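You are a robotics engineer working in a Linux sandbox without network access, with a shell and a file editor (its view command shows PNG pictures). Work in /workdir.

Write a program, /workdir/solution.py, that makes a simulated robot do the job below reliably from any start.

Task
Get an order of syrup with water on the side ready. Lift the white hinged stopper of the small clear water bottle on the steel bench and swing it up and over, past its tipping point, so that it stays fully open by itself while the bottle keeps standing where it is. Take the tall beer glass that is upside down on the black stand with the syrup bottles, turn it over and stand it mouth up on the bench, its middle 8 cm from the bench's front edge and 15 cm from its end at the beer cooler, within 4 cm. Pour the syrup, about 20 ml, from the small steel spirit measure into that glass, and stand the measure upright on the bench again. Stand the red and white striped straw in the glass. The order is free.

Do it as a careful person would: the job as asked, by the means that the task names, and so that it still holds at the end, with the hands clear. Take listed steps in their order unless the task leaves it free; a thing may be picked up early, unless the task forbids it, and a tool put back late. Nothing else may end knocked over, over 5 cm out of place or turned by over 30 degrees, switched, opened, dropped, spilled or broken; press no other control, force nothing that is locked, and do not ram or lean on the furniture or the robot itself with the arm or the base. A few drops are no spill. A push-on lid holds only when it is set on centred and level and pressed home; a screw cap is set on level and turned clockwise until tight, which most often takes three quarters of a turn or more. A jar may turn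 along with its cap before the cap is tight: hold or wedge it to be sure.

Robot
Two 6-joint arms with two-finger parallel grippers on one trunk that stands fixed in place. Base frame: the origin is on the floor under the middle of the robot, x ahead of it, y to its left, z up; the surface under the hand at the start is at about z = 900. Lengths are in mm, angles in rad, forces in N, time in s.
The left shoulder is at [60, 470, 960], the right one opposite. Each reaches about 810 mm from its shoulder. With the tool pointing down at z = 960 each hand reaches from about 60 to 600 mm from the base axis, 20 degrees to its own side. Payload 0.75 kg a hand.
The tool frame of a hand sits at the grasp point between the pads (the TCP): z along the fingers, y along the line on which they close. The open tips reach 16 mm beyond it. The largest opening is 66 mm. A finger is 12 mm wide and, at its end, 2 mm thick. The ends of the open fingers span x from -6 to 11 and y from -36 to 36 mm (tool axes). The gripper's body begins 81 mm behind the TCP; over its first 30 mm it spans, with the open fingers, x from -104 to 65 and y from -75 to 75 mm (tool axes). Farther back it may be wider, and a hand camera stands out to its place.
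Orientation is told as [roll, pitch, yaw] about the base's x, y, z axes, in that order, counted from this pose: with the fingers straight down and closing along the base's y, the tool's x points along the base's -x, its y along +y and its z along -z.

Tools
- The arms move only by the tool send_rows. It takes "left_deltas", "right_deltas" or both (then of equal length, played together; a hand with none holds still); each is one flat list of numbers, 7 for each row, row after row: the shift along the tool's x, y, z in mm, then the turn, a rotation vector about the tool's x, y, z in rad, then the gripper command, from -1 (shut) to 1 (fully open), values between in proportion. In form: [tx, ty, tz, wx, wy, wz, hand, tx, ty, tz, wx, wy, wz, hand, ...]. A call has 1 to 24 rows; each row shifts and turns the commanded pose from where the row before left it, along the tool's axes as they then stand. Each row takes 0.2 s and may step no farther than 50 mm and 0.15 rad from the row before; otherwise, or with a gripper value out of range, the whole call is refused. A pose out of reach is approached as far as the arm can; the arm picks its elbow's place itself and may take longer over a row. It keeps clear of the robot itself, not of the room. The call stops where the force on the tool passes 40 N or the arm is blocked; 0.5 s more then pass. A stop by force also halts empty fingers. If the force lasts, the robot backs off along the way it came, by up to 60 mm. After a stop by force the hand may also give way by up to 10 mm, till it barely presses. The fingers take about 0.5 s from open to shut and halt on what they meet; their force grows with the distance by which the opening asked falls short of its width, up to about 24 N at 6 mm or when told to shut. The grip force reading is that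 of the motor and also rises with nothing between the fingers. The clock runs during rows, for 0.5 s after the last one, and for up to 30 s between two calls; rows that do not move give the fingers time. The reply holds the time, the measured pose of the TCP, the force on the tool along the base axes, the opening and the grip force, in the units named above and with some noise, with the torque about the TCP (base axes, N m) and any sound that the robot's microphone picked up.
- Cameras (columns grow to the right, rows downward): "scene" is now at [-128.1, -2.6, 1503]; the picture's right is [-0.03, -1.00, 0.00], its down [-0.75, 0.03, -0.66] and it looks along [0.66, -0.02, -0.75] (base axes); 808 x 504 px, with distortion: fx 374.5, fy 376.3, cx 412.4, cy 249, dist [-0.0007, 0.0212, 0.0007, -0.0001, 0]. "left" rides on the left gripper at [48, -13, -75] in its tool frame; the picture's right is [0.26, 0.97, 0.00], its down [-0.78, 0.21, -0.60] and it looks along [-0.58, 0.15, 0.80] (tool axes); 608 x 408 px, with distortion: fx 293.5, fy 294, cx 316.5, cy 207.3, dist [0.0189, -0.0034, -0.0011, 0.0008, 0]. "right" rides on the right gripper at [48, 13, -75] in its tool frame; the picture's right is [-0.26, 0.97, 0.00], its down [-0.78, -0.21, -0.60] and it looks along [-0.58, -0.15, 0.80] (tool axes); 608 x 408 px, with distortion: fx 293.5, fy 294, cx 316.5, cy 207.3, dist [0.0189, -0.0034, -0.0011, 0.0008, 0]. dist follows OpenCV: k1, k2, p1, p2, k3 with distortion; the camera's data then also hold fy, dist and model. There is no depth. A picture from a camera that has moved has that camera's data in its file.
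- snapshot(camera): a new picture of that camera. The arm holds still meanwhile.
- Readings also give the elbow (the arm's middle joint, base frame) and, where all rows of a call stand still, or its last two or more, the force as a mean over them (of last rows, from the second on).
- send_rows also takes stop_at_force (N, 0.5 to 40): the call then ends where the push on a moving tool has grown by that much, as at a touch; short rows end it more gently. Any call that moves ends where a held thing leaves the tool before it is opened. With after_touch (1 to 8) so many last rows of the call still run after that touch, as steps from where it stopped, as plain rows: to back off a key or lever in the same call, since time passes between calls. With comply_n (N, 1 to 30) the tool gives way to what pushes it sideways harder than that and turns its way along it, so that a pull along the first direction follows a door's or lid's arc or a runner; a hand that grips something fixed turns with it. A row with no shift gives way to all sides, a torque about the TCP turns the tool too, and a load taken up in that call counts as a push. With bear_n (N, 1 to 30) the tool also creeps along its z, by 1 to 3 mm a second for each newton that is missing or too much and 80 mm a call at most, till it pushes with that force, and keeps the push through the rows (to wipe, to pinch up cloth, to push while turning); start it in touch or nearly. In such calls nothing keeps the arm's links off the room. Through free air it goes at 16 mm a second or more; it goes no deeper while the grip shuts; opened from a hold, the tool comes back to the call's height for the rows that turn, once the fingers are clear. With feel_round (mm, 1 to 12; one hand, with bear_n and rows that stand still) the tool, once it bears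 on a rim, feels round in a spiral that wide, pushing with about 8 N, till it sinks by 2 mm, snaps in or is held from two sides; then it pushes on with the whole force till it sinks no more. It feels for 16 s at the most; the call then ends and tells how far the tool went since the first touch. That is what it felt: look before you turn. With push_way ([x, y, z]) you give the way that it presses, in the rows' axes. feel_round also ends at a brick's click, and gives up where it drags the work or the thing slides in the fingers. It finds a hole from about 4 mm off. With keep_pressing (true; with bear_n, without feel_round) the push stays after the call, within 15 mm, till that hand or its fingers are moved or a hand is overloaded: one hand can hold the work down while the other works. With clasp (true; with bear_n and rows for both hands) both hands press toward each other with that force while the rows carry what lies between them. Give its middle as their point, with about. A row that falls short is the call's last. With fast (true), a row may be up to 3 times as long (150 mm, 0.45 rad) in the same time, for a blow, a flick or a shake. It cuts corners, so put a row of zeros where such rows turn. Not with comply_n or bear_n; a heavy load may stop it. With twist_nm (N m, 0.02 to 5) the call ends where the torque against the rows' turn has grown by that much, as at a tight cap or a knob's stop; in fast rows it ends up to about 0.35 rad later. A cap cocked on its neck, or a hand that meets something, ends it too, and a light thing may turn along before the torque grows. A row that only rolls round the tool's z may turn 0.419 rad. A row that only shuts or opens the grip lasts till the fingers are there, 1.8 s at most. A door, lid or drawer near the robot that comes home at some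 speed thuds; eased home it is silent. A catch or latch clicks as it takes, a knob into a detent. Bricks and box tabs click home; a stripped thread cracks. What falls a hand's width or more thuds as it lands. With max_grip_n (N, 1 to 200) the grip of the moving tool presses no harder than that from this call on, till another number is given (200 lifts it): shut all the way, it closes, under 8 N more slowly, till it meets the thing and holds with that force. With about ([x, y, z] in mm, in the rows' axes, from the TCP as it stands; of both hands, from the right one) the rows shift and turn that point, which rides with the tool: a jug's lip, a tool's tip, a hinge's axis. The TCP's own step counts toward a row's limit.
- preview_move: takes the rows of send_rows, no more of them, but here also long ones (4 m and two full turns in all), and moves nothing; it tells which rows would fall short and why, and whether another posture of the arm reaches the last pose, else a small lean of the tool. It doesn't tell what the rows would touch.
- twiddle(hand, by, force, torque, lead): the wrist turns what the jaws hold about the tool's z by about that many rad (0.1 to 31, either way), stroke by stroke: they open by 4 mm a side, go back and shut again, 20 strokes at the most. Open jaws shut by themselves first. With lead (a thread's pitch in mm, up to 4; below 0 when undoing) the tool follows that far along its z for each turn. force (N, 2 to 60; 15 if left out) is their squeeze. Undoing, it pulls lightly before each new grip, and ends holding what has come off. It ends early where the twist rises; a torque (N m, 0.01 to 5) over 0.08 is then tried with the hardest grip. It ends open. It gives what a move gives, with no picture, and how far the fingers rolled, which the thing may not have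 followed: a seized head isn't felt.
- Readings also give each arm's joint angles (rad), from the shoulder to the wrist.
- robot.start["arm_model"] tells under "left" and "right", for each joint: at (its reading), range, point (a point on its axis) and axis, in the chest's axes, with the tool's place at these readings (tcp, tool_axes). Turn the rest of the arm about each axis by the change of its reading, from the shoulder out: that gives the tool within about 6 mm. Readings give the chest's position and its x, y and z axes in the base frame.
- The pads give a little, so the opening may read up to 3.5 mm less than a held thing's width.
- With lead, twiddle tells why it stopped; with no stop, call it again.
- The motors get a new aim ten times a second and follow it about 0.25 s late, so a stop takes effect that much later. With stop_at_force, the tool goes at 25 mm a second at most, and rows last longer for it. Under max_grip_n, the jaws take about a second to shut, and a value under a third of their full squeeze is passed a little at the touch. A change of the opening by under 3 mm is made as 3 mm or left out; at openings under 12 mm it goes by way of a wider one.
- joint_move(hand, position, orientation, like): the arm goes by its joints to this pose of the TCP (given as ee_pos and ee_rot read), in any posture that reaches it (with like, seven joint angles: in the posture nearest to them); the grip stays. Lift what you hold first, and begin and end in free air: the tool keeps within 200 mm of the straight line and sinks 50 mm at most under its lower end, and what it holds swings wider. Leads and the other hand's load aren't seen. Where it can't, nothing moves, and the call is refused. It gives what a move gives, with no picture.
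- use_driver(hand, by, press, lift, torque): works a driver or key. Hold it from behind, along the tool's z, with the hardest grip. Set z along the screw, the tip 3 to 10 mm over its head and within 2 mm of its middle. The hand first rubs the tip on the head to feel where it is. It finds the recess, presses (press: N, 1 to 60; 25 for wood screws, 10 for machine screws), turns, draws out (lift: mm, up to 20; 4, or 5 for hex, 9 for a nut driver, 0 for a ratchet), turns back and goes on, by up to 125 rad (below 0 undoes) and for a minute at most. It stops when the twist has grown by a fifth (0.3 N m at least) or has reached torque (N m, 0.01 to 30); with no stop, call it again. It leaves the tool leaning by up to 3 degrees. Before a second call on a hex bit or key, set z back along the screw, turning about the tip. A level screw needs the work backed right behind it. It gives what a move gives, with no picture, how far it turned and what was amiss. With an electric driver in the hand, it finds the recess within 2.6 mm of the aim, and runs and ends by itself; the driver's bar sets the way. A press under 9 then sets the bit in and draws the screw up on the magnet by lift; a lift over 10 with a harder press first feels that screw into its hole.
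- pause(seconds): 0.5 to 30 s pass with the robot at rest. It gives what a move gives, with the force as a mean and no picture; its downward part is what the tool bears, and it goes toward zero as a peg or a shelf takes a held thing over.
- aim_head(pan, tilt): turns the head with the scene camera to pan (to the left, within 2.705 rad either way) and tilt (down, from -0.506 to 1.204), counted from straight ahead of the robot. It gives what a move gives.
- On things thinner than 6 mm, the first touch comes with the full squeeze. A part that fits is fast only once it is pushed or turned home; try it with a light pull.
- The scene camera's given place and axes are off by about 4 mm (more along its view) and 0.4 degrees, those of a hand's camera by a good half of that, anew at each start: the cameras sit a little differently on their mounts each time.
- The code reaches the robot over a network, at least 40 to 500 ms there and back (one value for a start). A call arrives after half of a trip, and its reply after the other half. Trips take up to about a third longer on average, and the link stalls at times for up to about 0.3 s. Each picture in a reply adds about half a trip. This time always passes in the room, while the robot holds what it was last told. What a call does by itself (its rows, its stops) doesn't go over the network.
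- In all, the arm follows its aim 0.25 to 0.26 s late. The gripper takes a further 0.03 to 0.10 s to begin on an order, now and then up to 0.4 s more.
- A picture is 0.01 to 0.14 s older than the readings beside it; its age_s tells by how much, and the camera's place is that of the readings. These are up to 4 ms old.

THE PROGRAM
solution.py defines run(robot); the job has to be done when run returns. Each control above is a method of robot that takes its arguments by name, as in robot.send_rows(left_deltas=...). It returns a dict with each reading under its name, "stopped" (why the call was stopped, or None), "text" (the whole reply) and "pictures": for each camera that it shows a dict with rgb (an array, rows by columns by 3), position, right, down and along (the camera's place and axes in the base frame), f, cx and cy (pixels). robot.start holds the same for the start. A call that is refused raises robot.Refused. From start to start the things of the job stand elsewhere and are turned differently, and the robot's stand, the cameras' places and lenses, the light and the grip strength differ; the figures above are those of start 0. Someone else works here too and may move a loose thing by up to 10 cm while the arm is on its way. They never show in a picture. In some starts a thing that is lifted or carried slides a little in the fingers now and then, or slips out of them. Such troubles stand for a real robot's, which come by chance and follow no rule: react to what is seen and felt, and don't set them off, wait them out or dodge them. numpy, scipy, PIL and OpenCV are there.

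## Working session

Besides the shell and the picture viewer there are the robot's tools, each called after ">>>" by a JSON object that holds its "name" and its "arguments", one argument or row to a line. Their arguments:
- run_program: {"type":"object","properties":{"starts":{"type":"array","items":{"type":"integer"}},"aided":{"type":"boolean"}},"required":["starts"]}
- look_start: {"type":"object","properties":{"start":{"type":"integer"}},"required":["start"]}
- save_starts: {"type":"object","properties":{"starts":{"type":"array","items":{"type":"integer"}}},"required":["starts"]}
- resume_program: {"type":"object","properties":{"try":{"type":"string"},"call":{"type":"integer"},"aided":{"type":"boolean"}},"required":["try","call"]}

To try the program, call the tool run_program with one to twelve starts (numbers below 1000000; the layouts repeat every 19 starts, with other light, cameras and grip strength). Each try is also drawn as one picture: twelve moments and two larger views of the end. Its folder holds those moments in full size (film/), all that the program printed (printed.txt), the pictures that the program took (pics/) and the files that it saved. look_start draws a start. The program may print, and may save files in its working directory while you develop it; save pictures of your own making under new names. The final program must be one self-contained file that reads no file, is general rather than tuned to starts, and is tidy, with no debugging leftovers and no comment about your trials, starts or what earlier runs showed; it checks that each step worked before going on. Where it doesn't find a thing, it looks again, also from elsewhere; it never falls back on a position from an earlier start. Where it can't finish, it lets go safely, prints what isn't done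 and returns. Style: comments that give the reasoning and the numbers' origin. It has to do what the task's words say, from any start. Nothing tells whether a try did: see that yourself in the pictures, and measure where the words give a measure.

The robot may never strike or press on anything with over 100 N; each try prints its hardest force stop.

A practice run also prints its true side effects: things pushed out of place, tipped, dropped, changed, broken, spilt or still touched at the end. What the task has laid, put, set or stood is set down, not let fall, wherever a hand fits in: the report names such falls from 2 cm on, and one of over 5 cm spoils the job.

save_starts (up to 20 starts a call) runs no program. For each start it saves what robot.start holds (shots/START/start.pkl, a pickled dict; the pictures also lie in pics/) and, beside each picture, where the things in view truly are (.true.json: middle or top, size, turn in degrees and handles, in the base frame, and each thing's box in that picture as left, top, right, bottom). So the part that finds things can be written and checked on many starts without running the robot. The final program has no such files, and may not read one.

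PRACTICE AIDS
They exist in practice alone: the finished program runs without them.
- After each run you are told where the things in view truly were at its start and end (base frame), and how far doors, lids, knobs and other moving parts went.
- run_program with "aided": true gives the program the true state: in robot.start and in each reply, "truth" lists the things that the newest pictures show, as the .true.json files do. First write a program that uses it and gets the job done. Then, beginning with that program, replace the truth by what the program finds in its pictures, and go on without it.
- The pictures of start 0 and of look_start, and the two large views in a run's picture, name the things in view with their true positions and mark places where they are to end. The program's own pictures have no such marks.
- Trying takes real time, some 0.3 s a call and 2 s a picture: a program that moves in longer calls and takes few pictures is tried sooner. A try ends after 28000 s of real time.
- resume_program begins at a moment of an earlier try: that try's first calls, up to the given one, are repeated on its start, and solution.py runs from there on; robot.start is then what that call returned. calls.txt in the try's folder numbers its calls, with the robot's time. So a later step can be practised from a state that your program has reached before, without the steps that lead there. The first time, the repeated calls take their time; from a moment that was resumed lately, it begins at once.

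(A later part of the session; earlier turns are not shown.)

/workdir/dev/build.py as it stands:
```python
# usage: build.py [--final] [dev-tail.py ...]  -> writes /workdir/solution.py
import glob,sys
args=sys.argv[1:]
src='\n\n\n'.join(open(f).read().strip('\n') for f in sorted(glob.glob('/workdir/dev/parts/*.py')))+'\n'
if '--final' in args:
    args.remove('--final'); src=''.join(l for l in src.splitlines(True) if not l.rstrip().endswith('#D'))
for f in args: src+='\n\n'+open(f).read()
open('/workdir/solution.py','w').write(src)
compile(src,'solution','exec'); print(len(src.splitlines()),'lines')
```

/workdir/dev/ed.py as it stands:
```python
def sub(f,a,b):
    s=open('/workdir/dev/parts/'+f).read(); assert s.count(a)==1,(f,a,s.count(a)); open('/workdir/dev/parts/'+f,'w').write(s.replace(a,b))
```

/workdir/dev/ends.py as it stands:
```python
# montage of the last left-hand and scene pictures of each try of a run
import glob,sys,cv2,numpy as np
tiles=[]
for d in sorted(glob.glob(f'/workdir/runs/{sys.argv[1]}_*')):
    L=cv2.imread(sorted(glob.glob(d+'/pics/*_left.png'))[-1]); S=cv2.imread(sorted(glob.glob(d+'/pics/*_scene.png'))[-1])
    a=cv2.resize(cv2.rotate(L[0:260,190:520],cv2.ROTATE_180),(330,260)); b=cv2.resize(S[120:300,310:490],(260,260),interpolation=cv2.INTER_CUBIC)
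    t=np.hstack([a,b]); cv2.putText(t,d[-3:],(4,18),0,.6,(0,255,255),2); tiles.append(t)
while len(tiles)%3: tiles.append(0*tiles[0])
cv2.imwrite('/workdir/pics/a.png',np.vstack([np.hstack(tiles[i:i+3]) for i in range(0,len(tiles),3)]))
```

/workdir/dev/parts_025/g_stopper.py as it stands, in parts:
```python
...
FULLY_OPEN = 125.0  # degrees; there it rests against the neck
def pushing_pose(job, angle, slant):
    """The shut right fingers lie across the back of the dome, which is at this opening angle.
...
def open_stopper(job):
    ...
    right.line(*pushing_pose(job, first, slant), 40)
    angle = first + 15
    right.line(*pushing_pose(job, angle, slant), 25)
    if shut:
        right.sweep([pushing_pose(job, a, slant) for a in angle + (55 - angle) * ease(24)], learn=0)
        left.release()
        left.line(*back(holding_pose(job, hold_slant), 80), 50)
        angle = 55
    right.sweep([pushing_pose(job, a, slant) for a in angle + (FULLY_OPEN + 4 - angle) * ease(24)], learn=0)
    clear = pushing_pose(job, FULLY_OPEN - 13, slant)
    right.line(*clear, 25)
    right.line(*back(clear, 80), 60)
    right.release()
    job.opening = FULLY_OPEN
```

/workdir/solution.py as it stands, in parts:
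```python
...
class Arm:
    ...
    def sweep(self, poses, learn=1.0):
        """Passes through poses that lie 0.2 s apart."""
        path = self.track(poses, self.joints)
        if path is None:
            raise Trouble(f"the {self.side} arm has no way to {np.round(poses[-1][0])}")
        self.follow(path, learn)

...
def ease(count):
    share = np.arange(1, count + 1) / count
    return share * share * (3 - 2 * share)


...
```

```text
truly, at the start (base frame, mm): swing stopper middle [448.0, -20.0, 1143.0], turned to 0.0 degrees (shut 0.0, open 125.0); tall beer glass middle [538.0, 451.0, 979.0], turned 75.0 degrees; steel work bench top [620.0, -460.0, 900.0], turned -90.0 degrees; spirit measure middle [460.0, 72.0, 944.0], turned 145.0 degrees; paper straw middle [297.0, -19.0, 903.0], turned 76.0 degrees; black steel stand middle [733.0, 620.0, 450.0], turned -90.0 degrees; faceted tumbler middle [396.0, 601.0, 1021.0], turned -80.0 degrees; paper towel middle [419.0, 638.0, 971.0], its own corners [[346.0, 775.0, 973.0], [346.0, 519.0, 947.0], [492.0, 512.0, 950.0], [492.0, 775.0, 974.0]], 96% lying open; drip tray grid middle [419.0, 651.0, 970.0], turned -90.0 degrees; syrup bottle cap middle [616.0, 431.0, 1206.0], turned -48.0 degrees; peach syrup bottle middle [616.0, 431.0, 1058.0], turned -48.0 degrees; bar spoon middle [535.0, -360.0, 904.0], turned -90.0 degrees; syrup bottle cap middle [701.0, 432.0, 1206.0], turned -28.0 degrees; braided beer hose middle [402.0, 512.0, 768.0]; tongs middle [625.0, -436.0, 915.0], turned -90.0 degrees; strawberry syrup bottle middle [701.0, 432.0, 1058.0], turned -28.0 degrees
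truly, at the end (base frame, mm): swing stopper middle [424.0, -21.0, 1088.0], turned to 125.0 degrees (shut 0.0, open 125.0); tall beer glass middle [341.0, 136.0, 979.0], turned -10.0 degrees; spirit measure middle [450.0, 202.0, 944.0], turned 147.0 degrees; paper straw middle [331.0, 129.0, 1011.0], turned 34.0 degrees; black steel stand middle [733.0, 620.0, 450.0], turned -90.0 degrees; small water bottle middle [450.0, -21.0, 1023.0], turned -91.0 degrees; syrup bottle cap middle [616.0, 431.0, 1206.0], turned -48.0 degrees; card reader cancel key middle [555.0, 206.0, 925.0], slid to -0.0 (shut 0.0, open 2.0); card reader zero key middle [557.0, 190.0, 925.0], slid to -0.0 (shut 0.0, open 2.0); card reader seven key middle [571.0, 208.0, 928.0], slid to -0.0 (shut 0.0, open 2.0); card reader enter key middle [559.0, 173.0, 925.0], slid to -0.0 (shut 0.0, open 2.0); chilled water tap handle middle [403.0, 598.0, 1339.0], turned to 0.0 degrees (shut 0.0, open 48.0); card reader eight key middle [573.0, 192.0, 928.0], slid to -0.0 (shut 0.0, open 2.0); peach syrup bottle middle [616.0, 431.0, 1058.0], turned -48.0 degrees; card reader four key middle [587.0, 211.0, 931.0], slid to -0.0 (shut 0.0, open 2.0); faceted tumbler middle [396.0, 601.0, 1021.0], turned -80.0 degrees
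truly, parts that move: swing stopper turns from 0 (shut) to 125 (open) degrees: 0 at the start, 0 to 125 on the way, 125 at the end; water flow lever turns from 0 (shut) to 90 (open) degrees: 80 at the start, 80 to 80 on the way, 80 at the end; chilled water tap handle turns from 0 (shut) to 48 (open) degrees: 0 at the start, 0 to 0 on the way, 0 at the end; beer tap handle turns from 0 (shut) to 48 (open) degrees: 0 at the start, 0 to 0 on the way, 0 at the end; card reader cancel key slides from 0 (shut) to 2 (open) mm: -0 at the start, -0 to -0 on the way, -0 at the end; card reader zero key slides from 0 (shut) to 2 (open) mm: -0 at the start, -0 to -0 on the way, -0 at the end; card reader enter key slides from 0 (shut) to 2 (open) mm: -0 at the start, -0 to -0 on the way, -0 at the end; card reader seven key slides from 0 (shut) to 2 (open) mm: -0 at the start, -0 to -0 on the way, -0 at the end
The order is ready.

start 187: the program ran to its end; ended at 517 s after 212 calls; force stops 0; side effects: none; picture: runs/033_start187/film.png
truly, at the start (base frame, mm): swing stopper middle [448.0, -20.0, 1143.0], turned to 0.0 degrees (shut 0.0, open 125.0); tall beer glass middle [538.0, 451.0, 979.0], turned 75.0 degrees; steel work bench top [620.0, -460.0, 900.0], turned -90.0 degrees; spirit measure middle [487.0, 111.0, 944.0], turned -135.0 degrees; paper straw middle [297.0, -108.0, 903.0], turned -90.0 degrees; black steel stand middle [733.0, 620.0, 450.0], turned -90.0 degrees; water flow lever middle [435.0, 563.0, 1274.0], turned to 80.0 degrees (shut 0.0, open 90.0); faceted tumbler middle [396.0, 601.0, 1021.0], turned -80.0 degrees; chilled water tap handle middle [403.0, 598.0, 1339.0], turned to 0.0 degrees (shut 0.0, open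 48.0); paper towel middle [419.0, 638.0, 971.0], its own corners [[346.0, 775.0, 973.0], [346.0, 519.0, 947.0], [492.0, 512.0, 950.0], [492.0, 775.0, 974.0]], 96% lying open; drip tray grid middle [419.0, 651.0, 970.0], turned -90.0 degrees; syrup bottle cap middle [616.0, 431.0, 1206.0], turned -48.0 degrees; peach syrup bottle middle [616.0, 431.0, 1058.0], turned -48.0 degrees; bar spoon middle [535.0, -360.0, 904.0], turned -90.0 degrees; syrup bottle cap middle [701.0, 432.0, 1206.0], turned -28.0 degrees; braided beer hose middle [402.0, 512.0, 768.0]
truly, at the end (base frame, mm): swing stopper middle [422.0, -20.0, 1089.0], turned to 122.3 degrees (shut 0.0, open 125.0); tall beer glass middle [339.0, 136.0, 979.0], turned -5.0 degrees; spirit measure middle [449.0, 202.0, 944.0], turned -118.0 degrees; paper straw middle [330.0, 130.0, 1010.0], turned -140.0 degrees; black steel stand middle [733.0, 620.0, 450.0], turned -90.0 degrees; small water bottle middle [450.0, -21.0, 1023.0], turned -92.0 degrees; syrup bottle cap middle [616.0, 431.0, 1206.0], turned -48.0 degrees; card reader cancel key middle [555.0, 206.0, 925.0], slid to -0.0 (shut 0.0, open 2.0); card reader zero key middle [557.0, 190.0, 925.0], slid to -0.0 (shut 0.0, open 2.0); card reader seven key middle [571.0, 208.0, 928.0], slid to -0.0 (shut 0.0, open 2.0); card reader enter key middle [559.0, 173.0, 925.0], slid to -0.0 (shut 0.0, open 2.0); card reader eight key middle [573.0, 192.0, 928.0], slid to -0.0 (shut 0.0, open 2.0); chilled water tap handle middle [403.0, 598.0, 1339.0], turned to 0.0 degrees (shut 0.0, open 48.0); card reader four key middle [587.0, 211.0, 931.0], slid to -0.0 (shut 0.0, open 2.0); peach syrup bottle middle [616.0, 431.0, 1058.0], turned -48.0 degrees;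 card reader nine key middle [576.0, 176.0, 928.0], slid to -0.0 (shut 0.0, open 2.0)
truly, parts that move: swing stopper turns from 0 (shut) to 125 (open) degrees: 0 at the start, 0 to 123.1 on the way, 122.3 at the end; water flow lever turns from 0 (shut) to 90 (open) degrees: 80 at the start, 80 to 80 on the way, 80 at the end; chilled water tap handle turns from 0 (shut) to 48 (open) degrees: 0 at the start, 0 to 0 on the way, 0 at the end; beer tap handle turns from 0 (shut) to 48 (open) degrees: 0 at the start, 0 to 0 on the way, 0 at the end; card reader cancel key slides from 0 (shut) to 2 (open) mm: -0 at the start, -0 to -0 on the way, -0 at the end; card reader zero key slides from 0 (shut) to 2 (open) mm: -0 at the start, -0 to -0 on the way, -0 at the end; top drawer slides from 0 (shut) to 475 (open) mm: 0 at the start, 0 to 0 on the way, 0 at the end; card reader enter key slides from 0 (shut) to 2 (open) mm: -0 at the start, -0 to -0 on the way, -0 at the end
The order is ready.

start 188: the program ran to its end; ended at 432 s after 204 calls; force stops 0; side effects: none; picture: runs/033_start188/film.png
truly, at the start (base frame, mm): swing stopper middle [448.0, -20.0, 1143.0], turned to 0.0 degrees (shut 0.0, open 125.0); tall beer glass middle [538.0, 451.0, 979.0], turned 75.0 degrees; steel work bench top [620.0, -460.0, 900.0], turned -90.0 degrees; spirit measure middle [429.0, 73.0, 944.0], turned -54.0 degrees; paper straw middle [335.0, -141.0, 903.0], turned -7.0 degrees; black steel stand middle [733.0, 620.0, 450.0], turned -90.0 degrees; water flow lever middle [435.0, 563.0, 1274.0], turned to 80.0 degrees (shut 0.0, open 90.0); faceted tumbler middle [396.0, 601.0, 1021.0], turned -80.0 degrees; chilled water tap handle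 middle [403.0, 598.0, 1339.0], turned to 0.0 degrees (shut 0.0, open 48.0); paper towel middle [419.0, 638.0, 971.0], its own corners [[346.0, 775.0, 973.0], [346.0, 519.0, 947.0], [492.0, 512.0, 950.0], [492.0, 775.0, 974.0]], 96% lying open; drip tray grid middle [419.0, 651.0, 970.0], turned -90.0 degrees; syrup bottle cap middle [616.0, 431.0, 1206.0], turned -48.0 degrees; peach syrup bottle middle [616.0, 431.0, 1058.0], turned -48.0 degrees; bar spoon middle [535.0, -360.0, 904.0], turned -90.0 degrees; syrup bottle cap middle [701.0, 432.0, 1206.0], turned -28.0 degrees; braided beer hose middle [402.0, 512.0, 768.0]
truly, at the end (base frame, mm): swing stopper middle [423.0, -20.0, 1088.0], turned to 124.8 degrees (shut 0.0, open 125.0); tall beer glass middle [340.0, 138.0, 979.0], turned -5.0 degrees; spirit measure middle [446.0, 202.0, 944.0], turned -57.0 degrees; paper straw middle [331.0, 133.0, 1010.0], turned 30.0 degrees; black steel stand middle [733.0, 620.0, 450.0], turned -90.0 degrees; small water bottle middle [450.0, -20.0, 1023.0], turned -91.0 degrees; syrup bottle cap middle [616.0, 431.0, 1206.0], turned -48.0 degrees; card reader cancel key middle [555.0, 206.0, 925.0], slid to -0.0 (shut 0.0, open 2.0); card reader zero key middle [557.0, 190.0, 925.0], slid to -0.0 (shut 0.0, open 2.0); card reader seven key middle [571.0, 208.0, 928.0], slid to -0.0 (shut 0.0, open 2.0); card reader enter key middle [559.0, 173.0, 925.0], slid to -0.0 (shut 0.0, open 2.0); chilled water tap handle middle [403.0, 598.0, 1339.0], turned to 0.0 degrees (shut 0.0, open 48.0); card reader eight key middle [573.0, 192.0, 928.0], slid to -0.0 (shut 0.0, open 2.0); peach syrup bottle middle [616.0, 431.0, 1058.0], turned -48.0 degrees; card reader four key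 middle [587.0, 211.0, 931.0], slid to -0.0 (shut 0.0, open 2.0); faceted tumbler middle [396.0, 601.0, 1021.0], turned -80.0 degrees
truly, parts that move: swing stopper turns from 0 (shut) to 125 (open) degrees: 0 at the start, 0 to 124.8 on the way, 124.8 at the end; water flow lever turns from 0 (shut) to 90 (open) degrees: 80 at the start, 80 to 80 on the way, 80 at the end; chilled water tap handle turns from 0 (shut) to 48 (open) degrees: 0 at the start, 0 to 0 on the way, 0 at the end; card reader cancel key slides from 0 (shut) to 2 (open) mm: -0 at the start, -0 to -0 on the way, -0 at the end; card reader zero key slides from 0 (shut) to 2 (open) mm: -0 at the start, -0 to -0 on the way, -0 at the end; card reader enter key slides from 0 (shut) to 2 (open) mm: -0 at the start, -0 to -0 on the way, -0 at the end; card reader seven key slides from 0 (shut) to 2 (open) mm: -0 at the start, -0 to -0 on the way, -0 at the end; card reader eight key slides from 0 (shut) to 2 (open) mm: -0 at the start, -0 to -0 on the way, -0 at the end
The order is ready.
```

```bash
cd /workdir/dev; python3 ends.py 033; python3 vol.py 033 | tr '\n' ';'; echo; cat parts/i_syrup.py parts/j_straw.py parts/d_stopper.py
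```

```text
174 width 45.0 depth 15.2 -> 24 ml;178 width 41.1 depth 14.6 -> 19 ml;179 width 43.1 depth 15.3 -> 22 ml;180 width 44.8 depth 15.5 -> 24 ml;181 width 42.8 depth 14.7 -> 21 ml;182 width 44.0 depth 16.5 -> 25 ml;183 width 47.1 depth 15.1 -> 26 ml;184 width 38.6 depth 17.8 -> 21 ml;185 width 44.4 depth 16.6 -> 26 ml;186 width 47.0 depth 12.7 -> 22 ml;187 width 43.3 depth 16.1 -> 24 ml;188 width 41.5 depth 16.1 -> 22 ml;


# --- The syrup -----------------------------------------------------------------------------

MEASURE_PITCH = 33.0  # much flatter, and the hand's camera would touch the bench
# Free places for the measure, from the bench's corner. At the last two the hand overhangs an
# edge, so they will do even when the measure has slid and the hand must lie flat.
MEASURE_PLACES = [(185, -85, 0), (150, -60, 0), (215, -70, 0), (60, -50, 0), (170, -42, 0), (40, -60, 0)]


def measure_grasps(room, arm, foot):
    """Ways to take the measure and lift it over the glass, as (merit, tool axes, joints before it)."""
    options, skip = [(0.0, None, None)], ("measure", "bench", "other arm")
    for yaw in range(-120, 61, 10):
        grasp = MEASURE.grasp(foot, UP, aim(yaw, MEASURE_PITCH))
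        merit, path = room.rate(arm, [back(grasp, 75), grasp], MEASURE.opening, skip)
        if merit > 0:
            lift = room.rate(arm, [grasp, raised(grasp, 175)], 25, skip, path[-1])[0]
            options.append((min(merit, lift), grasp[1], path[0]))
    return options


def freedom(job, measure, glass):
    """The clearance with which the hand could take the measure, with it and the glass at these places."""
    room = job.room.having("glass", glass, 32, GLASS.height)
    return max(option[0] for option in measure_grasps(room, job.left, measure))


def take_measure(job):
    tool, joints = pick_best(measure_grasps(job.room, job.left, job.measure), 3, "take the measure")
    job.room.travel(job.left, joints)
    if np.linalg.norm(MEASURE.spot(job.look("left")[0], job.measure, UP) - job.measure) > MOVED:
        raise Trouble("the measure isn't where it was")
    pick_up(job, job.left, MEASURE, job.measure, UP, tool)


def put_measure(job, places=None):
    """Unless told where, it goes back to its place if the hand has room there."""
    places = places or [job.measure, *job.corner + MEASURE_PLACES]
    yaw = yaw_of(job.left.pose(job.left.trail[0])[1][:, 2])
    job.measure = put_down(job, job.left, places, [yaw, *range(-100, 21, 20)])
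    job.mark()


def make_room(job):
    """Moves the measure if the hand couldn't get at it once the glass stands in its place."""
    goal = job.corner + GLASS_GOAL
    now = freedom(job, job.measure, goal)
    print('   freedom', now)  #D
    if now < 14:
        places = [place for place in job.corner + MEASURE_PLACES if freedom(job, place, goal) >= 14]
        if places:
            take_measure(job)
            put_measure(job, places)


def clear_glass(job):
    """Stands the glass aside, where someone has put the measure too close to it."""
    places = [job.corner + [x, y, 0] for x in (50, 110) for y in (-50, -240, -300, -380, -450)]
    places = [place for place in places if freedom(job, job.measure, place) >= 6]
    if not places:
        raise Trouble("there is no clear way to take the measure")
    take_from_bench(job)
    put_glass(job, places)


def pouring_poses(job, yaw, side, tilts):
    """The hand's poses at these tilts, for pouring at side degrees from the fingers' direction.

    The lip stays 8 short of the glass's middle, and sinks as soon as the measure's foot and the
    fingers have swung clear of the rim.
    """
    way, upright = heading(yaw + side), level(yaw, job.left.axis)
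    lip = job.left.foot + upright.T @ (MEASURE.height * UP + MEASURE.radii[-1] * way)
    poses = []
    for tilt in tilts:
        tool = turn(cross(UP, way) * np.radians(tilt)) @ upright
        height = GLASS.height + np.interp(tilt, [0, 15, 30, 45, 65], [113, 108, 68, 38, 20])
        poses.append((job.glass + height * UP - 8 * way - tool @ lip, tool))
    return poses


def bring_over_glass(job):
    """Carries the measure upright to where the pouring begins; returns yaw and side for it."""
    arm, now, options = job.left, job.left.pose(), []
    for yaw, side in ((-10, 45), (-30, 45), (-50, 45), (10, 45), (-50, -45), (-70, -45), (-90, -45)):
        poses = pouring_poses(job, yaw, side, range(0, 121, 15))
        lifted = raised(now, max(0.0, poses[0][0][2] - now[0][2]))
        merit, _ = job.room.rate(arm, [now, lifted] + poses, arm.gap, ("bench",), arm.joints, load=NO_LOAD)
        options.append((merit - angle_between(poses[0][1][:, 1], now[1][:, 1]) / 40, yaw, side, lifted, poses[0]))
    yaw, side, lifted, over = pick_best(options, 0, "pour")
    print('   pour', yaw, side)  #D
    arm.line(*lifted, 70)
    arm.go(*over, speed=80, within=2)
    return yaw, side


def pour_syrup(job):
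    arm = job.left
    if freedom(job, job.measure, job.glass) < 6:
        clear_glass(job)
    take_measure(job)
    job.regard(arm)
    for _ in range(5):
        yaw, side = bring_over_glass(job)
        job.check_glass(job.look("scene", "right"))
        if job.regard(arm):
            continue
        poses = pouring_poses(job, yaw, side, [0, *35 * ease(14)])  # the syrup is still short of the lip there
        arm.sweep(poses)
        if not job.regard(arm):
            break
        arm.sweep(poses[::-1])
    else:
        raise Trouble("the measure keeps sliding in the fingers")
    arm.sweep(pouring_poses(job, yaw, side, 35 + 80 * ease(36)))
    arm.sweep(pouring_poses(job, yaw, side, [115] * 15))  # 3 s for it to drain
    job.poured = True
    arm.sweep(pouring_poses(job, yaw, side, 115 - 115 * ease(30)))
    put_measure(job)


# --- The straw -----------------------------------------------------------------------------

STRAW_FORCE = 8.0  # more would crush the paper
STRAW_DEPTH = GLASS.height - GLASS_FLOOR - 5  # it is let go 5 over the glass's floor


def inserting_poses(job, foot, axis, yaw, depths):
    """The hand's poses for the straw's foot at these depths under the rim; foot and axis are in tool axes.

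    The straw passes through the middle of the mouth. It enters at a slant, which spares the arm
    60 of its reach, and straightens so that its foot stays within 9 of the glass's axis.
    """
    poses = []
    for depth in depths:
        slant = min(np.radians(20), np.arctan2(9, depth))
        tool = level(yaw, axis, np.degrees(slant))
        tip = job.glass + (GLASS.height - depth) * UP + max(depth, 0) * np.tan(slant) * heading(yaw)
        poses.append((tip - tool @ foot, tool))
    return poses


def insertion(job, arm, foot, axis):
    """The best heading for putting the straw in, as (merit, yaw, joints over the glass)."""
    options = [(-np.inf, None, None)]
    for yaw in yaw_of(job.glass - arm.model_points[1]) + np.array([-25, -15, -35, 15, 25, 35]):
        poses = inserting_poses(job, foot, axis, yaw, [-35, 0, 25, 60, 100, STRAW_DEPTH])
        merit, path = job.room.rate(arm, poses + [back(poses[-1], 60)], STRAW.opening, ("other arm",), load=NO_LOAD)
        if path:  # a nearly straight elbow trails and sags more
            options.append((merit - 30 * max(0.0, 0.9 - np.min(path, 0)[2]), yaw, path[0]))
    return max(options, key=lambda option: option[0])


def straw_grasp(middle, axis, lean):
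    """The pose with the fingertips on the bench, astride the straw near the end that axis points to."""
    return STRAW.grasp(middle - STRAW.height / 2 * axis, axis, aim(yaw_of(-axis), 90 - lean))


def take_straw(job):
    """Takes it by one end, with whichever hand has the most room for that and for putting it in."""
    (middle, way), options = job.straw, []
    for arm in (job.right, job.left):
        for lean in (0, 15, -15):
            place, tool = straw_grasp(middle, way, lean)
            later = insertion(job, arm, tool.T @ (middle - STRAW.height / 2 * way - place), tool.T @ way)[0]
            for axis in (way, -way):
                grasp = straw_grasp(middle, axis, lean)
                merit, path = job.room.rate(arm, [raised(grasp, 60), grasp], STRAW.opening,
                                            ("bench", "straw", "other arm"))
                options.append((min(merit, later + 8) - abs(lean) / 5, arm, axis, lean, path))
    arm, axis, lean, path = pick_best(options, 0, "take the straw")
    print('   straw plan', arm.side, axis, lean)  #D
    arm.set_gap(STRAW.opening)
    job.room.travel(arm, path[0])
    arm.line(*raised(straw_grasp(middle, axis, lean), 20), 50)
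    seen, way, score = find_lying_straw(job.look("scene", arm.side), job.corner)
    print('   straw again', seen - middle, way, round(score, 2))  #D
    way *= np.sign(way @ axis)
    if score < SIGHTED["straw"] or np.linalg.norm(seen - middle) > MOVED or angle_between(way, axis) > 10:
        raise Trouble("the straw isn't where it was")
    grasp = straw_grasp(seen, way, lean)
    if grasp[0][0] > job.corner[0] + 5 and grasp[0][1] < job.corner[1] - 5:
        arm.touch_down(*grasp, 8)
    else:  # the end overhangs; only the fingertips meet, so any deeper the straw would be squeezed out
        arm.touch_down(*raised(grasp, -2), 0)
    for _ in range(5):  # the light grip can't drag the tips over the bench, so the hand eases off till they shut
        if arm.set_gap(0, STRAW_FORCE, 5) <= STRAW.gaps[1]:
            break
        arm.line(*raised(arm.pose(), 0.7), 10, learn=0)
    arm.take(STRAW, seen - STRAW.height / 2 * way, way, STRAW_FORCE)
    arm.line(*raised(arm.pose(), 60), 60)
    return arm


def watch_straw(arm, views):
    """Sees from the side how the straw lies in the fingers; tells whether it has slid."""
    before = arm.foot
    foot, axis, score = find_held_straw(views, *arm.held(), arm.pose()[1])
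    print('   watch', foot - arm.held()[0], angle_between(axis, arm.held()[1]), round(score, 2), arm.robot.T.get('paper straw', {}).get('centre'))  #D
    if score >= SIGHTED["straw"]:
        arm.hold(STRAW, foot, axis)
    return np.linalg.norm(arm.foot - before) > 10


def stand_straw(job):
    """The holding hand hides the straw from its own camera and the scene's, so the other hand watches."""
    arm = take_straw(job)
    watcher, side = (job.left, -1) if arm is job.right else (job.right, 1)
    yaw, joints = pick_best([insertion(job, arm, arm.foot, arm.axis)], -5, "put the straw in")
    job.room.travel(arm, joints)
    with suppress(Trouble):  # its lookout shows the straw too, only less squarely
        yaws = yaw + side * np.array([90, 70, 110, 50])
        job.point_camera(watcher, job.glass + 190 * UP, 290, yaws, [(15, 180), (50, 0)])
    for _ in range(5):
        views = job.look(watcher.side, "scene")
        slid = watch_straw(arm, views[:1])
        job.check_glass(views)
        arm.go(*inserting_poses(job, arm.foot, arm.axis, yaw, [-20])[0], speed=40, within=2)
        if slid:
            continue
        poses = inserting_poses(job, arm.foot, arm.axis, yaw, -20 + (STRAW_DEPTH + 20) * ease(28))
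        arm.sweep(poses)
        watch_straw(arm, job.look(watcher.side))
        if np.linalg.norm((arm.held()[0] - job.glass)[:2]) < GLASS.radii[0]:
            break
        arm.sweep(poses[::-1])
    else:
        raise Trouble("the straw doesn't go into the glass")
    arm.release(STRAW.opening)
    arm.line(*back(arm.pose(), 60), 50)
    arm.release()
    job.straw_in = True


# The swing stopper, measured in close pictures: the hinge's height over the bench, and the
# distances from the hinge of the dome's centre and of the red seal.
HINGE_HEIGHT, DOME, SEAL, DOME_RADIUS = 209.0, 42.0, 39.3, 13.0
# One half of the shut stopper's wire, from the hinge: toward where it swings, aside, and up.
WIRE = np.array([(0, 20, 33), (0, 22, 0), (14, 18, -14), (30, 0, -24)], float)


def dome_scores(views, hinges, axes):
    """How well a white dome on a red seal shows in the direction of axes from the hinges."""
    angles = np.radians(np.arange(-90, 91, 15))[:, None]
    total = count = 0
    for view in views:
        centres = (hinges + DOME * axes)[:, None]
        sight = unit(centres - view.place)
        aside = unit(cross(sight, axes[:, None]))
        out = np.cos(angles) * cross(aside, sight) + np.sin(angles) * aside
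        edge, seen = edge_support(view, centres + DOME_RADIUS * out, cross(sight, out), 0.7)
        lighter = view.sample(view.grey, centres + 10.5 * out) - view.sample(view.grey, centres + 15.5 * out)
        near_side = np.cos(angles) * cross(aside, axes[:, None]) + np.sin(angles) * aside
        red = view.sample(redness(view), (hinges + SEAL * axes)[:, None] + 13.7 * near_side)
        total += ((edge + np.tanh(lighter / 0.3) + 2 * np.tanh(red / 0.25)) * seen).mean(1) / 4
        count += seen.mean(1)
    return total / np.maximum(count, 0.6 * min(len(views), 4))


def find_hinge(views, places, axis=UP):
    """The hinge among these places, for a stopper that points along axis, and the match's score."""
    return best_place(lambda hinges, _: dome_scores(views, hinges, axis + 0 * hinges), places)


def find_swing(views, hinge):
    """The level direction in which the stopper swings: its wire's lever points that way."""
    shares = np.linspace(0.1, 0.9, 9)[:, None, None]
    points = (WIRE[:-1] + shares * np.diff(WIRE, axis=0)).reshape(-1, 3)
    tangents = np.tile(unit(np.diff(WIRE, axis=0)), (9, 1))
    yaws, scores = np.arange(0, 360, 2.0), 0
    for side in (-1, 1):
        frames = np.array([[heading(yaw), side * heading(yaw + 90), UP] for yaw in yaws])
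        for view in views:
            scores += edge_support(view, hinge + points @ frames, tangents @ frames, 1.0)[0].mean(1)
    return heading(yaws[uniform_filter1d(scores, 5, mode="wrap").argmax()])


def swung(swing, angle):
    """The turn of the stopper at an opening angle in degrees."""
    return turn(cross(UP, swing) * np.radians(angle))


def find_opening(views, hinge, swing):
    """The stopper's opening angle, its hinge and the match's score. The bottle may have crept a little."""
    angles = np.arange(-10, 140, 2.0)
    axes = np.array([swung(swing, angle) @ UP for angle in angles])
    hinges = hinge + level_grid(-9, 10, -6, 7, 1.5, 0.0).reshape(-1, 3)
    # Near the shut position a shift looks like a turn, so the smaller shift is preferred.
    scores = np.array([dome_scores(views, place + 0 * axes, axes) - 0.003 * np.linalg.norm(place - hinge)
                       for place in hinges])
    i, j = np.unravel_index(scores.argmax(), scores.shape)
    return angles[j], hinges[i], scores[i, j]


def find_stopper(views, places, hinge, swing, opening):
    """The same for a bottle that may have been moved to any of these places, shut or as open as before."""
    found = [(angle, *find_hinge(views, places, swung(swing, angle) @ UP)) for angle in {0.0, opening}]
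    unmoved = find_opening(views, hinge, swing)
    if unmoved[0] >= 30:  # short of that, its wire pulls it shut
        found.append(unmoved)
    return max(found, key=lambda match: match[2] + 0.05 * (match is unmoved))
```

View /workdir/pics/a.png

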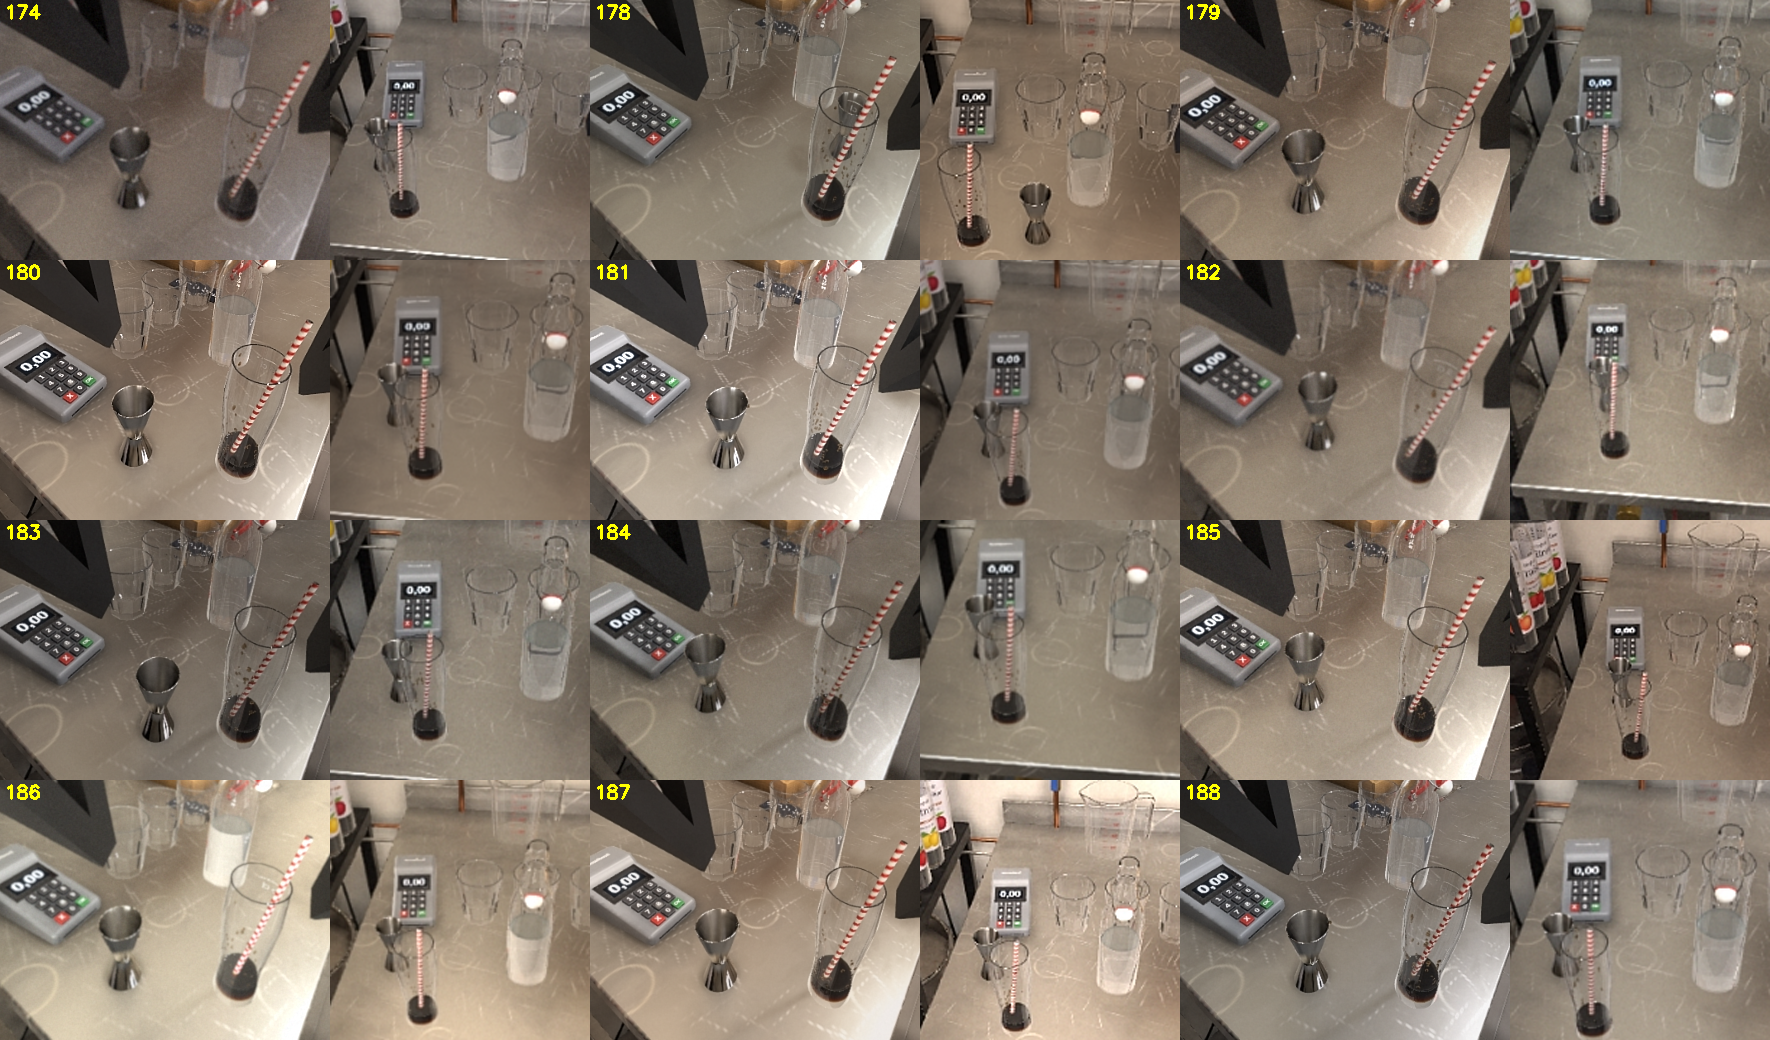

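```bash
cd /workdir/dev; python3 - <<'EOF'
from ed import sub
sub('g_stopper.py','''    right.sweep([pushing_pose(job, a, slant) for a in angle + (FULLY_OPEN + 4 - angle) * ease(24)], learn=0)
''','''    # 6 degrees beyond its rest are 5 mm: enough for the arm's errors, too little to tip the bottle.
    right.sweep([pushing_pose(job, a, slant) for a in angle + (FULLY_OPEN + 6 - angle) * ease(24)], learn=0)
''')
EOF
python3 build.py --final && python3 lint.py; cp ../solution.py final_c.py
```

```text
1869 lines
unused top run
1862 print(f"Breaking off {steps[0].__name__}: {trouble}.")
1867 print(f"Giving up: {trouble}.")
1869 print("Not done: " + "; ".join(missing) + "." if missing else "The order is ready.")
```

>>> {"name": "run_program", "arguments": {
  "starts": [189,190,191,192,193,194,195,196,197,198,199,200]
}}

```text
start 189: the program ran to its end; ended at 425 s after 191 calls; force stops 0; side effects: none; picture: runs/034_start189/film.png
truly, at the start (base frame, mm): swing stopper middle [548.0, -20.0, 1143.0], turned to 0.0 degrees (shut 0.0, open 125.0); tall beer glass middle [638.0, 451.0, 979.0], turned 75.0 degrees; steel work bench top [720.0, -460.0, 900.0], turned -90.0 degrees; spirit measure middle [592.0, 154.0, 944.0], turned -38.0 degrees; paper straw middle [420.0, -104.0, 903.0], turned 174.0 degrees; black steel stand middle [834.0, 620.0, 450.0], turned -90.0 degrees; faceted tumbler middle [496.0, 601.0, 1021.0], turned -80.0 degrees; water flow lever middle [535.0, 563.0, 1274.0], turned to 80.0 degrees (shut 0.0, open 90.0); chilled water tap handle middle [503.0, 598.0, 1339.0], turned to 0.0 degrees (shut 0.0, open 48.0); beer flow lever middle [535.0, 648.0, 1274.0], turned to 80.0 degrees (shut 0.0, open 90.0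); paper towel middle [519.0, 638.0, 971.0], its own corners [[446.0, 775.0, 973.0], [446.0, 519.0, 947.0], [592.0, 512.0, 950.0], [592.0, 775.0, 974.0]], 96% lying open; drip tray grid middle [519.0, 651.0, 970.0], turned -90.0 degrees; syrup bottle cap middle [716.0, 431.0, 1206.0], turned -48.0 degrees; bar spoon middle [635.0, -360.0, 904.0], turned -90.0 degrees; peach syrup bottle middle [716.0, 431.0, 1058.0], turned -48.0 degrees; braided beer hose middle [502.0, 512.0, 768.0]
truly, at the end (base frame, mm): swing stopper middle [527.0, -14.0, 1088.0], turned to 125.0 degrees (shut 0.0, open 125.0); tall beer glass middle [441.0, 139.0, 979.0], turned 4.0 degrees; spirit measure middle [423.0, 239.0, 944.0], turned -76.0 degrees; paper straw middle [441.0, 128.0, 1010.0], turned -100.0 degrees; black steel stand middle [834.0, 620.0, 450.0], turned -90.0 degrees; small water bottle middle [554.0, -17.0, 1023.0], turned -96.0 degrees; syrup bottle cap middle [716.0, 431.0, 1206.0], turned -48.0 degrees; card reader cancel key middle [655.0, 206.0, 925.0], slid to -0.0 (shut 0.0, open 2.0); card reader zero key middle [657.0, 190.0, 925.0], slid to -0.0 (shut 0.0, open 2.0); card reader seven key middle [671.0, 208.0, 928.0], slid to -0.0 (shut 0.0, open 2.0); card reader enter key middle [659.0, 173.0, 925.0], slid to -0.0 (shut 0.0, open 2.0); chilled water tap handle middle [503.0, 598.0, 1339.0], turned to 0.0 degrees (shut 0.0, open 48.0); card reader eight key middle [673.0, 192.0, 928.0], slid to -0.0 (shut 0.0, open 2.0); peach syrup bottle middle [716.0, 431.0, 1058.0], turned -48.0 degrees; card reader four key middle [687.0, 211.0, 931.0], slid to -0.0 (shut 0.0, open 2.0); faceted tumbler middle [496.0, 601.0, 1021.0], turned -80.0 degrees
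truly, parts that move: swing stopper turns from 0 (shut) to 125 (open) degrees: 0 at the start, 0 to 125 on the way, 125 at the end; water flow lever turns from 0 (shut) to 90 (open) degrees: 80 at the start, 80 to 80 on the way, 80 at the end; chilled water tap handle turns from 0 (shut) to 48 (open) degrees: 0 at the start, 0 to 0 on the way, 0 at the end; beer flow lever turns from 0 (shut) to 90 (open) degrees: 80 at the start, 80 to 80 on the way, 80 at the end; beer tap handle turns from 0 (shut) to 48 (open) degrees: 0 at the start, 0 to 0 on the way, 0 at the end; card reader zero key slides from 0 (shut) to 2 (open) mm: -0 at the start, -0 to -0 on the way, -0 at the end; card reader enter key slides from 0 (shut) to 2 (open) mm: -0 at the start, -0 to -0 on the way, -0 at the end; card reader nine key slides from 0 (shut) to 2 (open) mm: -0 at the start, -0 to -0 on the way, -0 at the end
The order is ready.

start 190: the program ran to its end; ended at 468 s after 211 calls; force stops 0; side effects: none; picture: runs/034_start190/film.png
truly, at the start (base frame, mm): swing stopper middle [448.0, -70.0, 1143.0], turned to 0.0 degrees (shut 0.0, open 125.0); tall beer glass middle [538.0, 401.0, 979.0], turned 75.0 degrees; steel work bench top [620.0, -510.0, 900.0], turned -90.0 degrees; spirit measure middle [501.0, 23.0, 944.0], turned -48.0 degrees; paper straw middle [313.0, -32.0, 903.0], turned -31.0 degrees; black steel stand middle [733.0, 570.0, 450.0], turned -90.0 degrees; water flow lever middle [435.0, 513.0, 1274.0], turned to 80.0 degrees (shut 0.0, open 90.0); faceted tumbler middle [396.0, 551.0, 1021.0], turned -80.0 degrees; chilled water tap handle middle [403.0, 548.0, 1339.0], turned to 0.0 degrees (shut 0.0, open 48.0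); paper towel middle [419.0, 588.0, 971.0], its own corners [[346.0, 725.0, 973.0], [346.0, 469.0, 947.0], [492.0, 462.0, 950.0], [492.0, 725.0, 974.0]], 96% lying open; drip tray grid middle [419.0, 601.0, 970.0], turned -90.0 degrees; syrup bottle cap middle [616.0, 381.0, 1206.0], turned -48.0 degrees; bar spoon middle [535.0, -410.0, 904.0], turned -90.0 degrees; peach syrup bottle middle [616.0, 381.0, 1058.0], turned -48.0 degrees; braided beer hose middle [402.0, 462.0, 768.0]; tongs middle [625.0, -486.0, 915.0], turned -90.0 degrees
truly, at the end (base frame, mm): swing stopper middle [423.0, -70.0, 1088.0], turned to 125.0 degrees (shut 0.0, open 125.0); tall beer glass middle [339.0, 87.0, 979.0], turned -25.0 degrees; spirit measure middle [444.0, 152.0, 944.0], turned -37.0 degrees; paper straw middle [331.0, 94.0, 1010.0], turned -36.0 degrees; black steel stand middle [733.0, 570.0, 450.0], turned -90.0 degrees; small water bottle middle [450.0, -71.0, 1023.0], turned -92.0 degrees; syrup bottle cap middle [616.0, 381.0, 1206.0], turned -48.0 degrees; card reader cancel key middle [555.0, 156.0, 925.0], slid to -0.0 (shut 0.0, open 2.0); card reader zero key middle [557.0, 140.0, 925.0], slid to -0.0 (shut 0.0, open 2.0); card reader seven key middle [571.0, 158.0, 928.0], slid to -0.0 (shut 0.0, open 2.0); card reader enter key middle [559.0, 123.0, 925.0], slid to -0.0 (shut 0.0, open 2.0); chilled water tap handle middle [403.0, 548.0, 1339.0], turned to 0.0 degrees (shut 0.0, open 48.0); card reader eight key middle [573.0, 142.0, 928.0], slid to -0.0 (shut 0.0, open 2.0); card reader four key middle [587.0, 161.0, 931.0], slid to -0.0 (shut 0.0, open 2.0); peach syrup bottle middle [616.0, 381.0, 1058.0], turned -48.0 degrees; faceted tumbler middle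 [396.0, 551.0, 1021.0], turned -80.0 degrees
truly, parts that move: swing stopper turns from 0 (shut) to 125 (open) degrees: 0 at the start, 0 to 125 on the way, 125 at the end; water flow lever turns from 0 (shut) to 90 (open) degrees: 80 at the start, 80 to 80 on the way, 80 at the end; chilled water tap handle turns from 0 (shut) to 48 (open) degrees: 0 at the start, 0 to 0 on the way, 0 at the end; beer tap handle turns from 0 (shut) to 48 (open) degrees: 0 at the start, 0 to 0 on the way, 0 at the end; card reader cancel key slides from 0 (shut) to 2 (open) mm: -0 at the start, -0 to -0 on the way, -0 at the end; card reader zero key slides from 0 (shut) to 2 (open) mm: -0 at the start, -0 to -0 on the way, -0 at the end; card reader enter key slides from 0 (shut) to 2 (open) mm: -0 at the start, -0 to -0 on the way, -0 at the end; card reader seven key slides from 0 (shut) to 2 (open) mm: -0 at the start, -0 to -0 on the way, -0 at the end
The order is ready.

start 191: the program ran to its end; ended at 466 s after 211 calls; force stops 0; side effects: none; picture: runs/034_start191/film.png
truly, at the start (base frame, mm): swing stopper middle [448.0, -20.0, 1143.0], turned to 0.0 degrees (shut 0.0, open 125.0); tall beer glass middle [538.0, 451.0, 979.0], turned 75.0 degrees; steel work bench top [620.0, -460.0, 900.0], turned -90.0 degrees; spirit measure middle [461.0, 195.0, 944.0], turned 128.0 degrees; paper straw middle [378.0, -102.0, 903.0], turned 169.0 degrees; black steel stand middle [733.0, 620.0, 450.0], turned -90.0 degrees; faceted tumbler middle [396.0, 601.0, 1021.0], turned -80.0 degrees; paper towel middle [419.0, 638.0, 971.0], its own corners [[346.0, 775.0, 973.0], [346.0, 519.0, 947.0], [492.0, 512.0, 950.0], [492.0, 775.0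, 974.0]], 96% lying open; drip tray grid middle [419.0, 651.0, 970.0], turned -90.0 degrees; syrup bottle cap middle [616.0, 431.0, 1206.0], turned -48.0 degrees; peach syrup bottle middle [616.0, 431.0, 1058.0], turned -48.0 degrees; bar spoon middle [535.0, -360.0, 904.0], turned -90.0 degrees; syrup bottle cap middle [701.0, 432.0, 1206.0], turned -28.0 degrees; braided beer hose middle [402.0, 512.0, 768.0]; tongs middle [625.0, -436.0, 915.0], turned -90.0 degrees; strawberry syrup bottle middle [701.0, 432.0, 1058.0], turned -28.0 degrees
truly, at the end (base frame, mm): swing stopper middle [418.0, -23.0, 1088.0], turned to 125.0 degrees (shut 0.0, open 125.0); tall beer glass middle [341.0, 136.0, 979.0], turned -2.0 degrees; spirit measure middle [461.0, 194.0, 944.0], turned 130.0 degrees; paper straw middle [333.0, 129.0, 1010.0], turned -149.0 degrees; black steel stand middle [733.0, 620.0, 450.0], turned -90.0 degrees; small water bottle middle [445.0, -24.0, 1023.0], turned -93.0 degrees; syrup bottle cap middle [616.0, 431.0, 1206.0], turned -48.0 degrees; card reader cancel key middle [555.0, 206.0, 925.0], slid to -0.0 (shut 0.0, open 2.0); card reader zero key middle [557.0, 190.0, 925.0], slid to -0.0 (shut 0.0, open 2.0); card reader seven key middle [571.0, 208.0, 928.0], slid to -0.0 (shut 0.0, open 2.0); card reader enter key middle [559.0, 173.0, 925.0], slid to -0.0 (shut 0.0, open 2.0); card reader eight key middle [573.0, 192.0, 928.0], slid to -0.0 (shut 0.0, open 2.0); chilled water tap handle middle [403.0, 598.0, 1339.0], turned to 0.0 degrees (shut 0.0, open 48.0); peach syrup bottle middle [616.0, 431.0, 1058.0], turned -48.0 degrees; card reader four key middle [587.0, 211.0, 931.0], slid to -0.0 (shut 0.0, open 2.0); card reader nine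 key middle [576.0, 176.0, 928.0], slid to -0.0 (shut 0.0, open 2.0)
truly, parts that move: swing stopper turns from 0 (shut) to 125 (open) degrees: 0 at the start, 0 to 125 on the way, 125 at the end; water flow lever turns from 0 (shut) to 90 (open) degrees: 80 at the start, 80 to 80 on the way, 80 at the end; card reader cancel key slides from 0 (shut) to 2 (open) mm: -0 at the start, -0 to -0 on the way, -0 at the end; card reader zero key slides from 0 (shut) to 2 (open) mm: -0 at the start, -0 to -0 on the way, -0 at the end; card reader enter key slides from 0 (shut) to 2 (open) mm: -0 at the start, -0 to -0 on the way, -0 at the end; card reader seven key slides from 0 (shut) to 2 (open) mm: -0 at the start, -0 to -0 on the way, -0 at the end; card reader eight key slides from 0 (shut) to 2 (open) mm: -0 at the start, -0 to -0 on the way, -0 at the end; card reader four key slides from 0 (shut) to 2 (open) mm: -0 at the start, -0 to -0 on the way, -0 at the end
The order is ready.

start 192: the program ran to its end; ended at 408 s after 190 calls; force stops 0; side effects: none; picture: runs/034_start192/film.png
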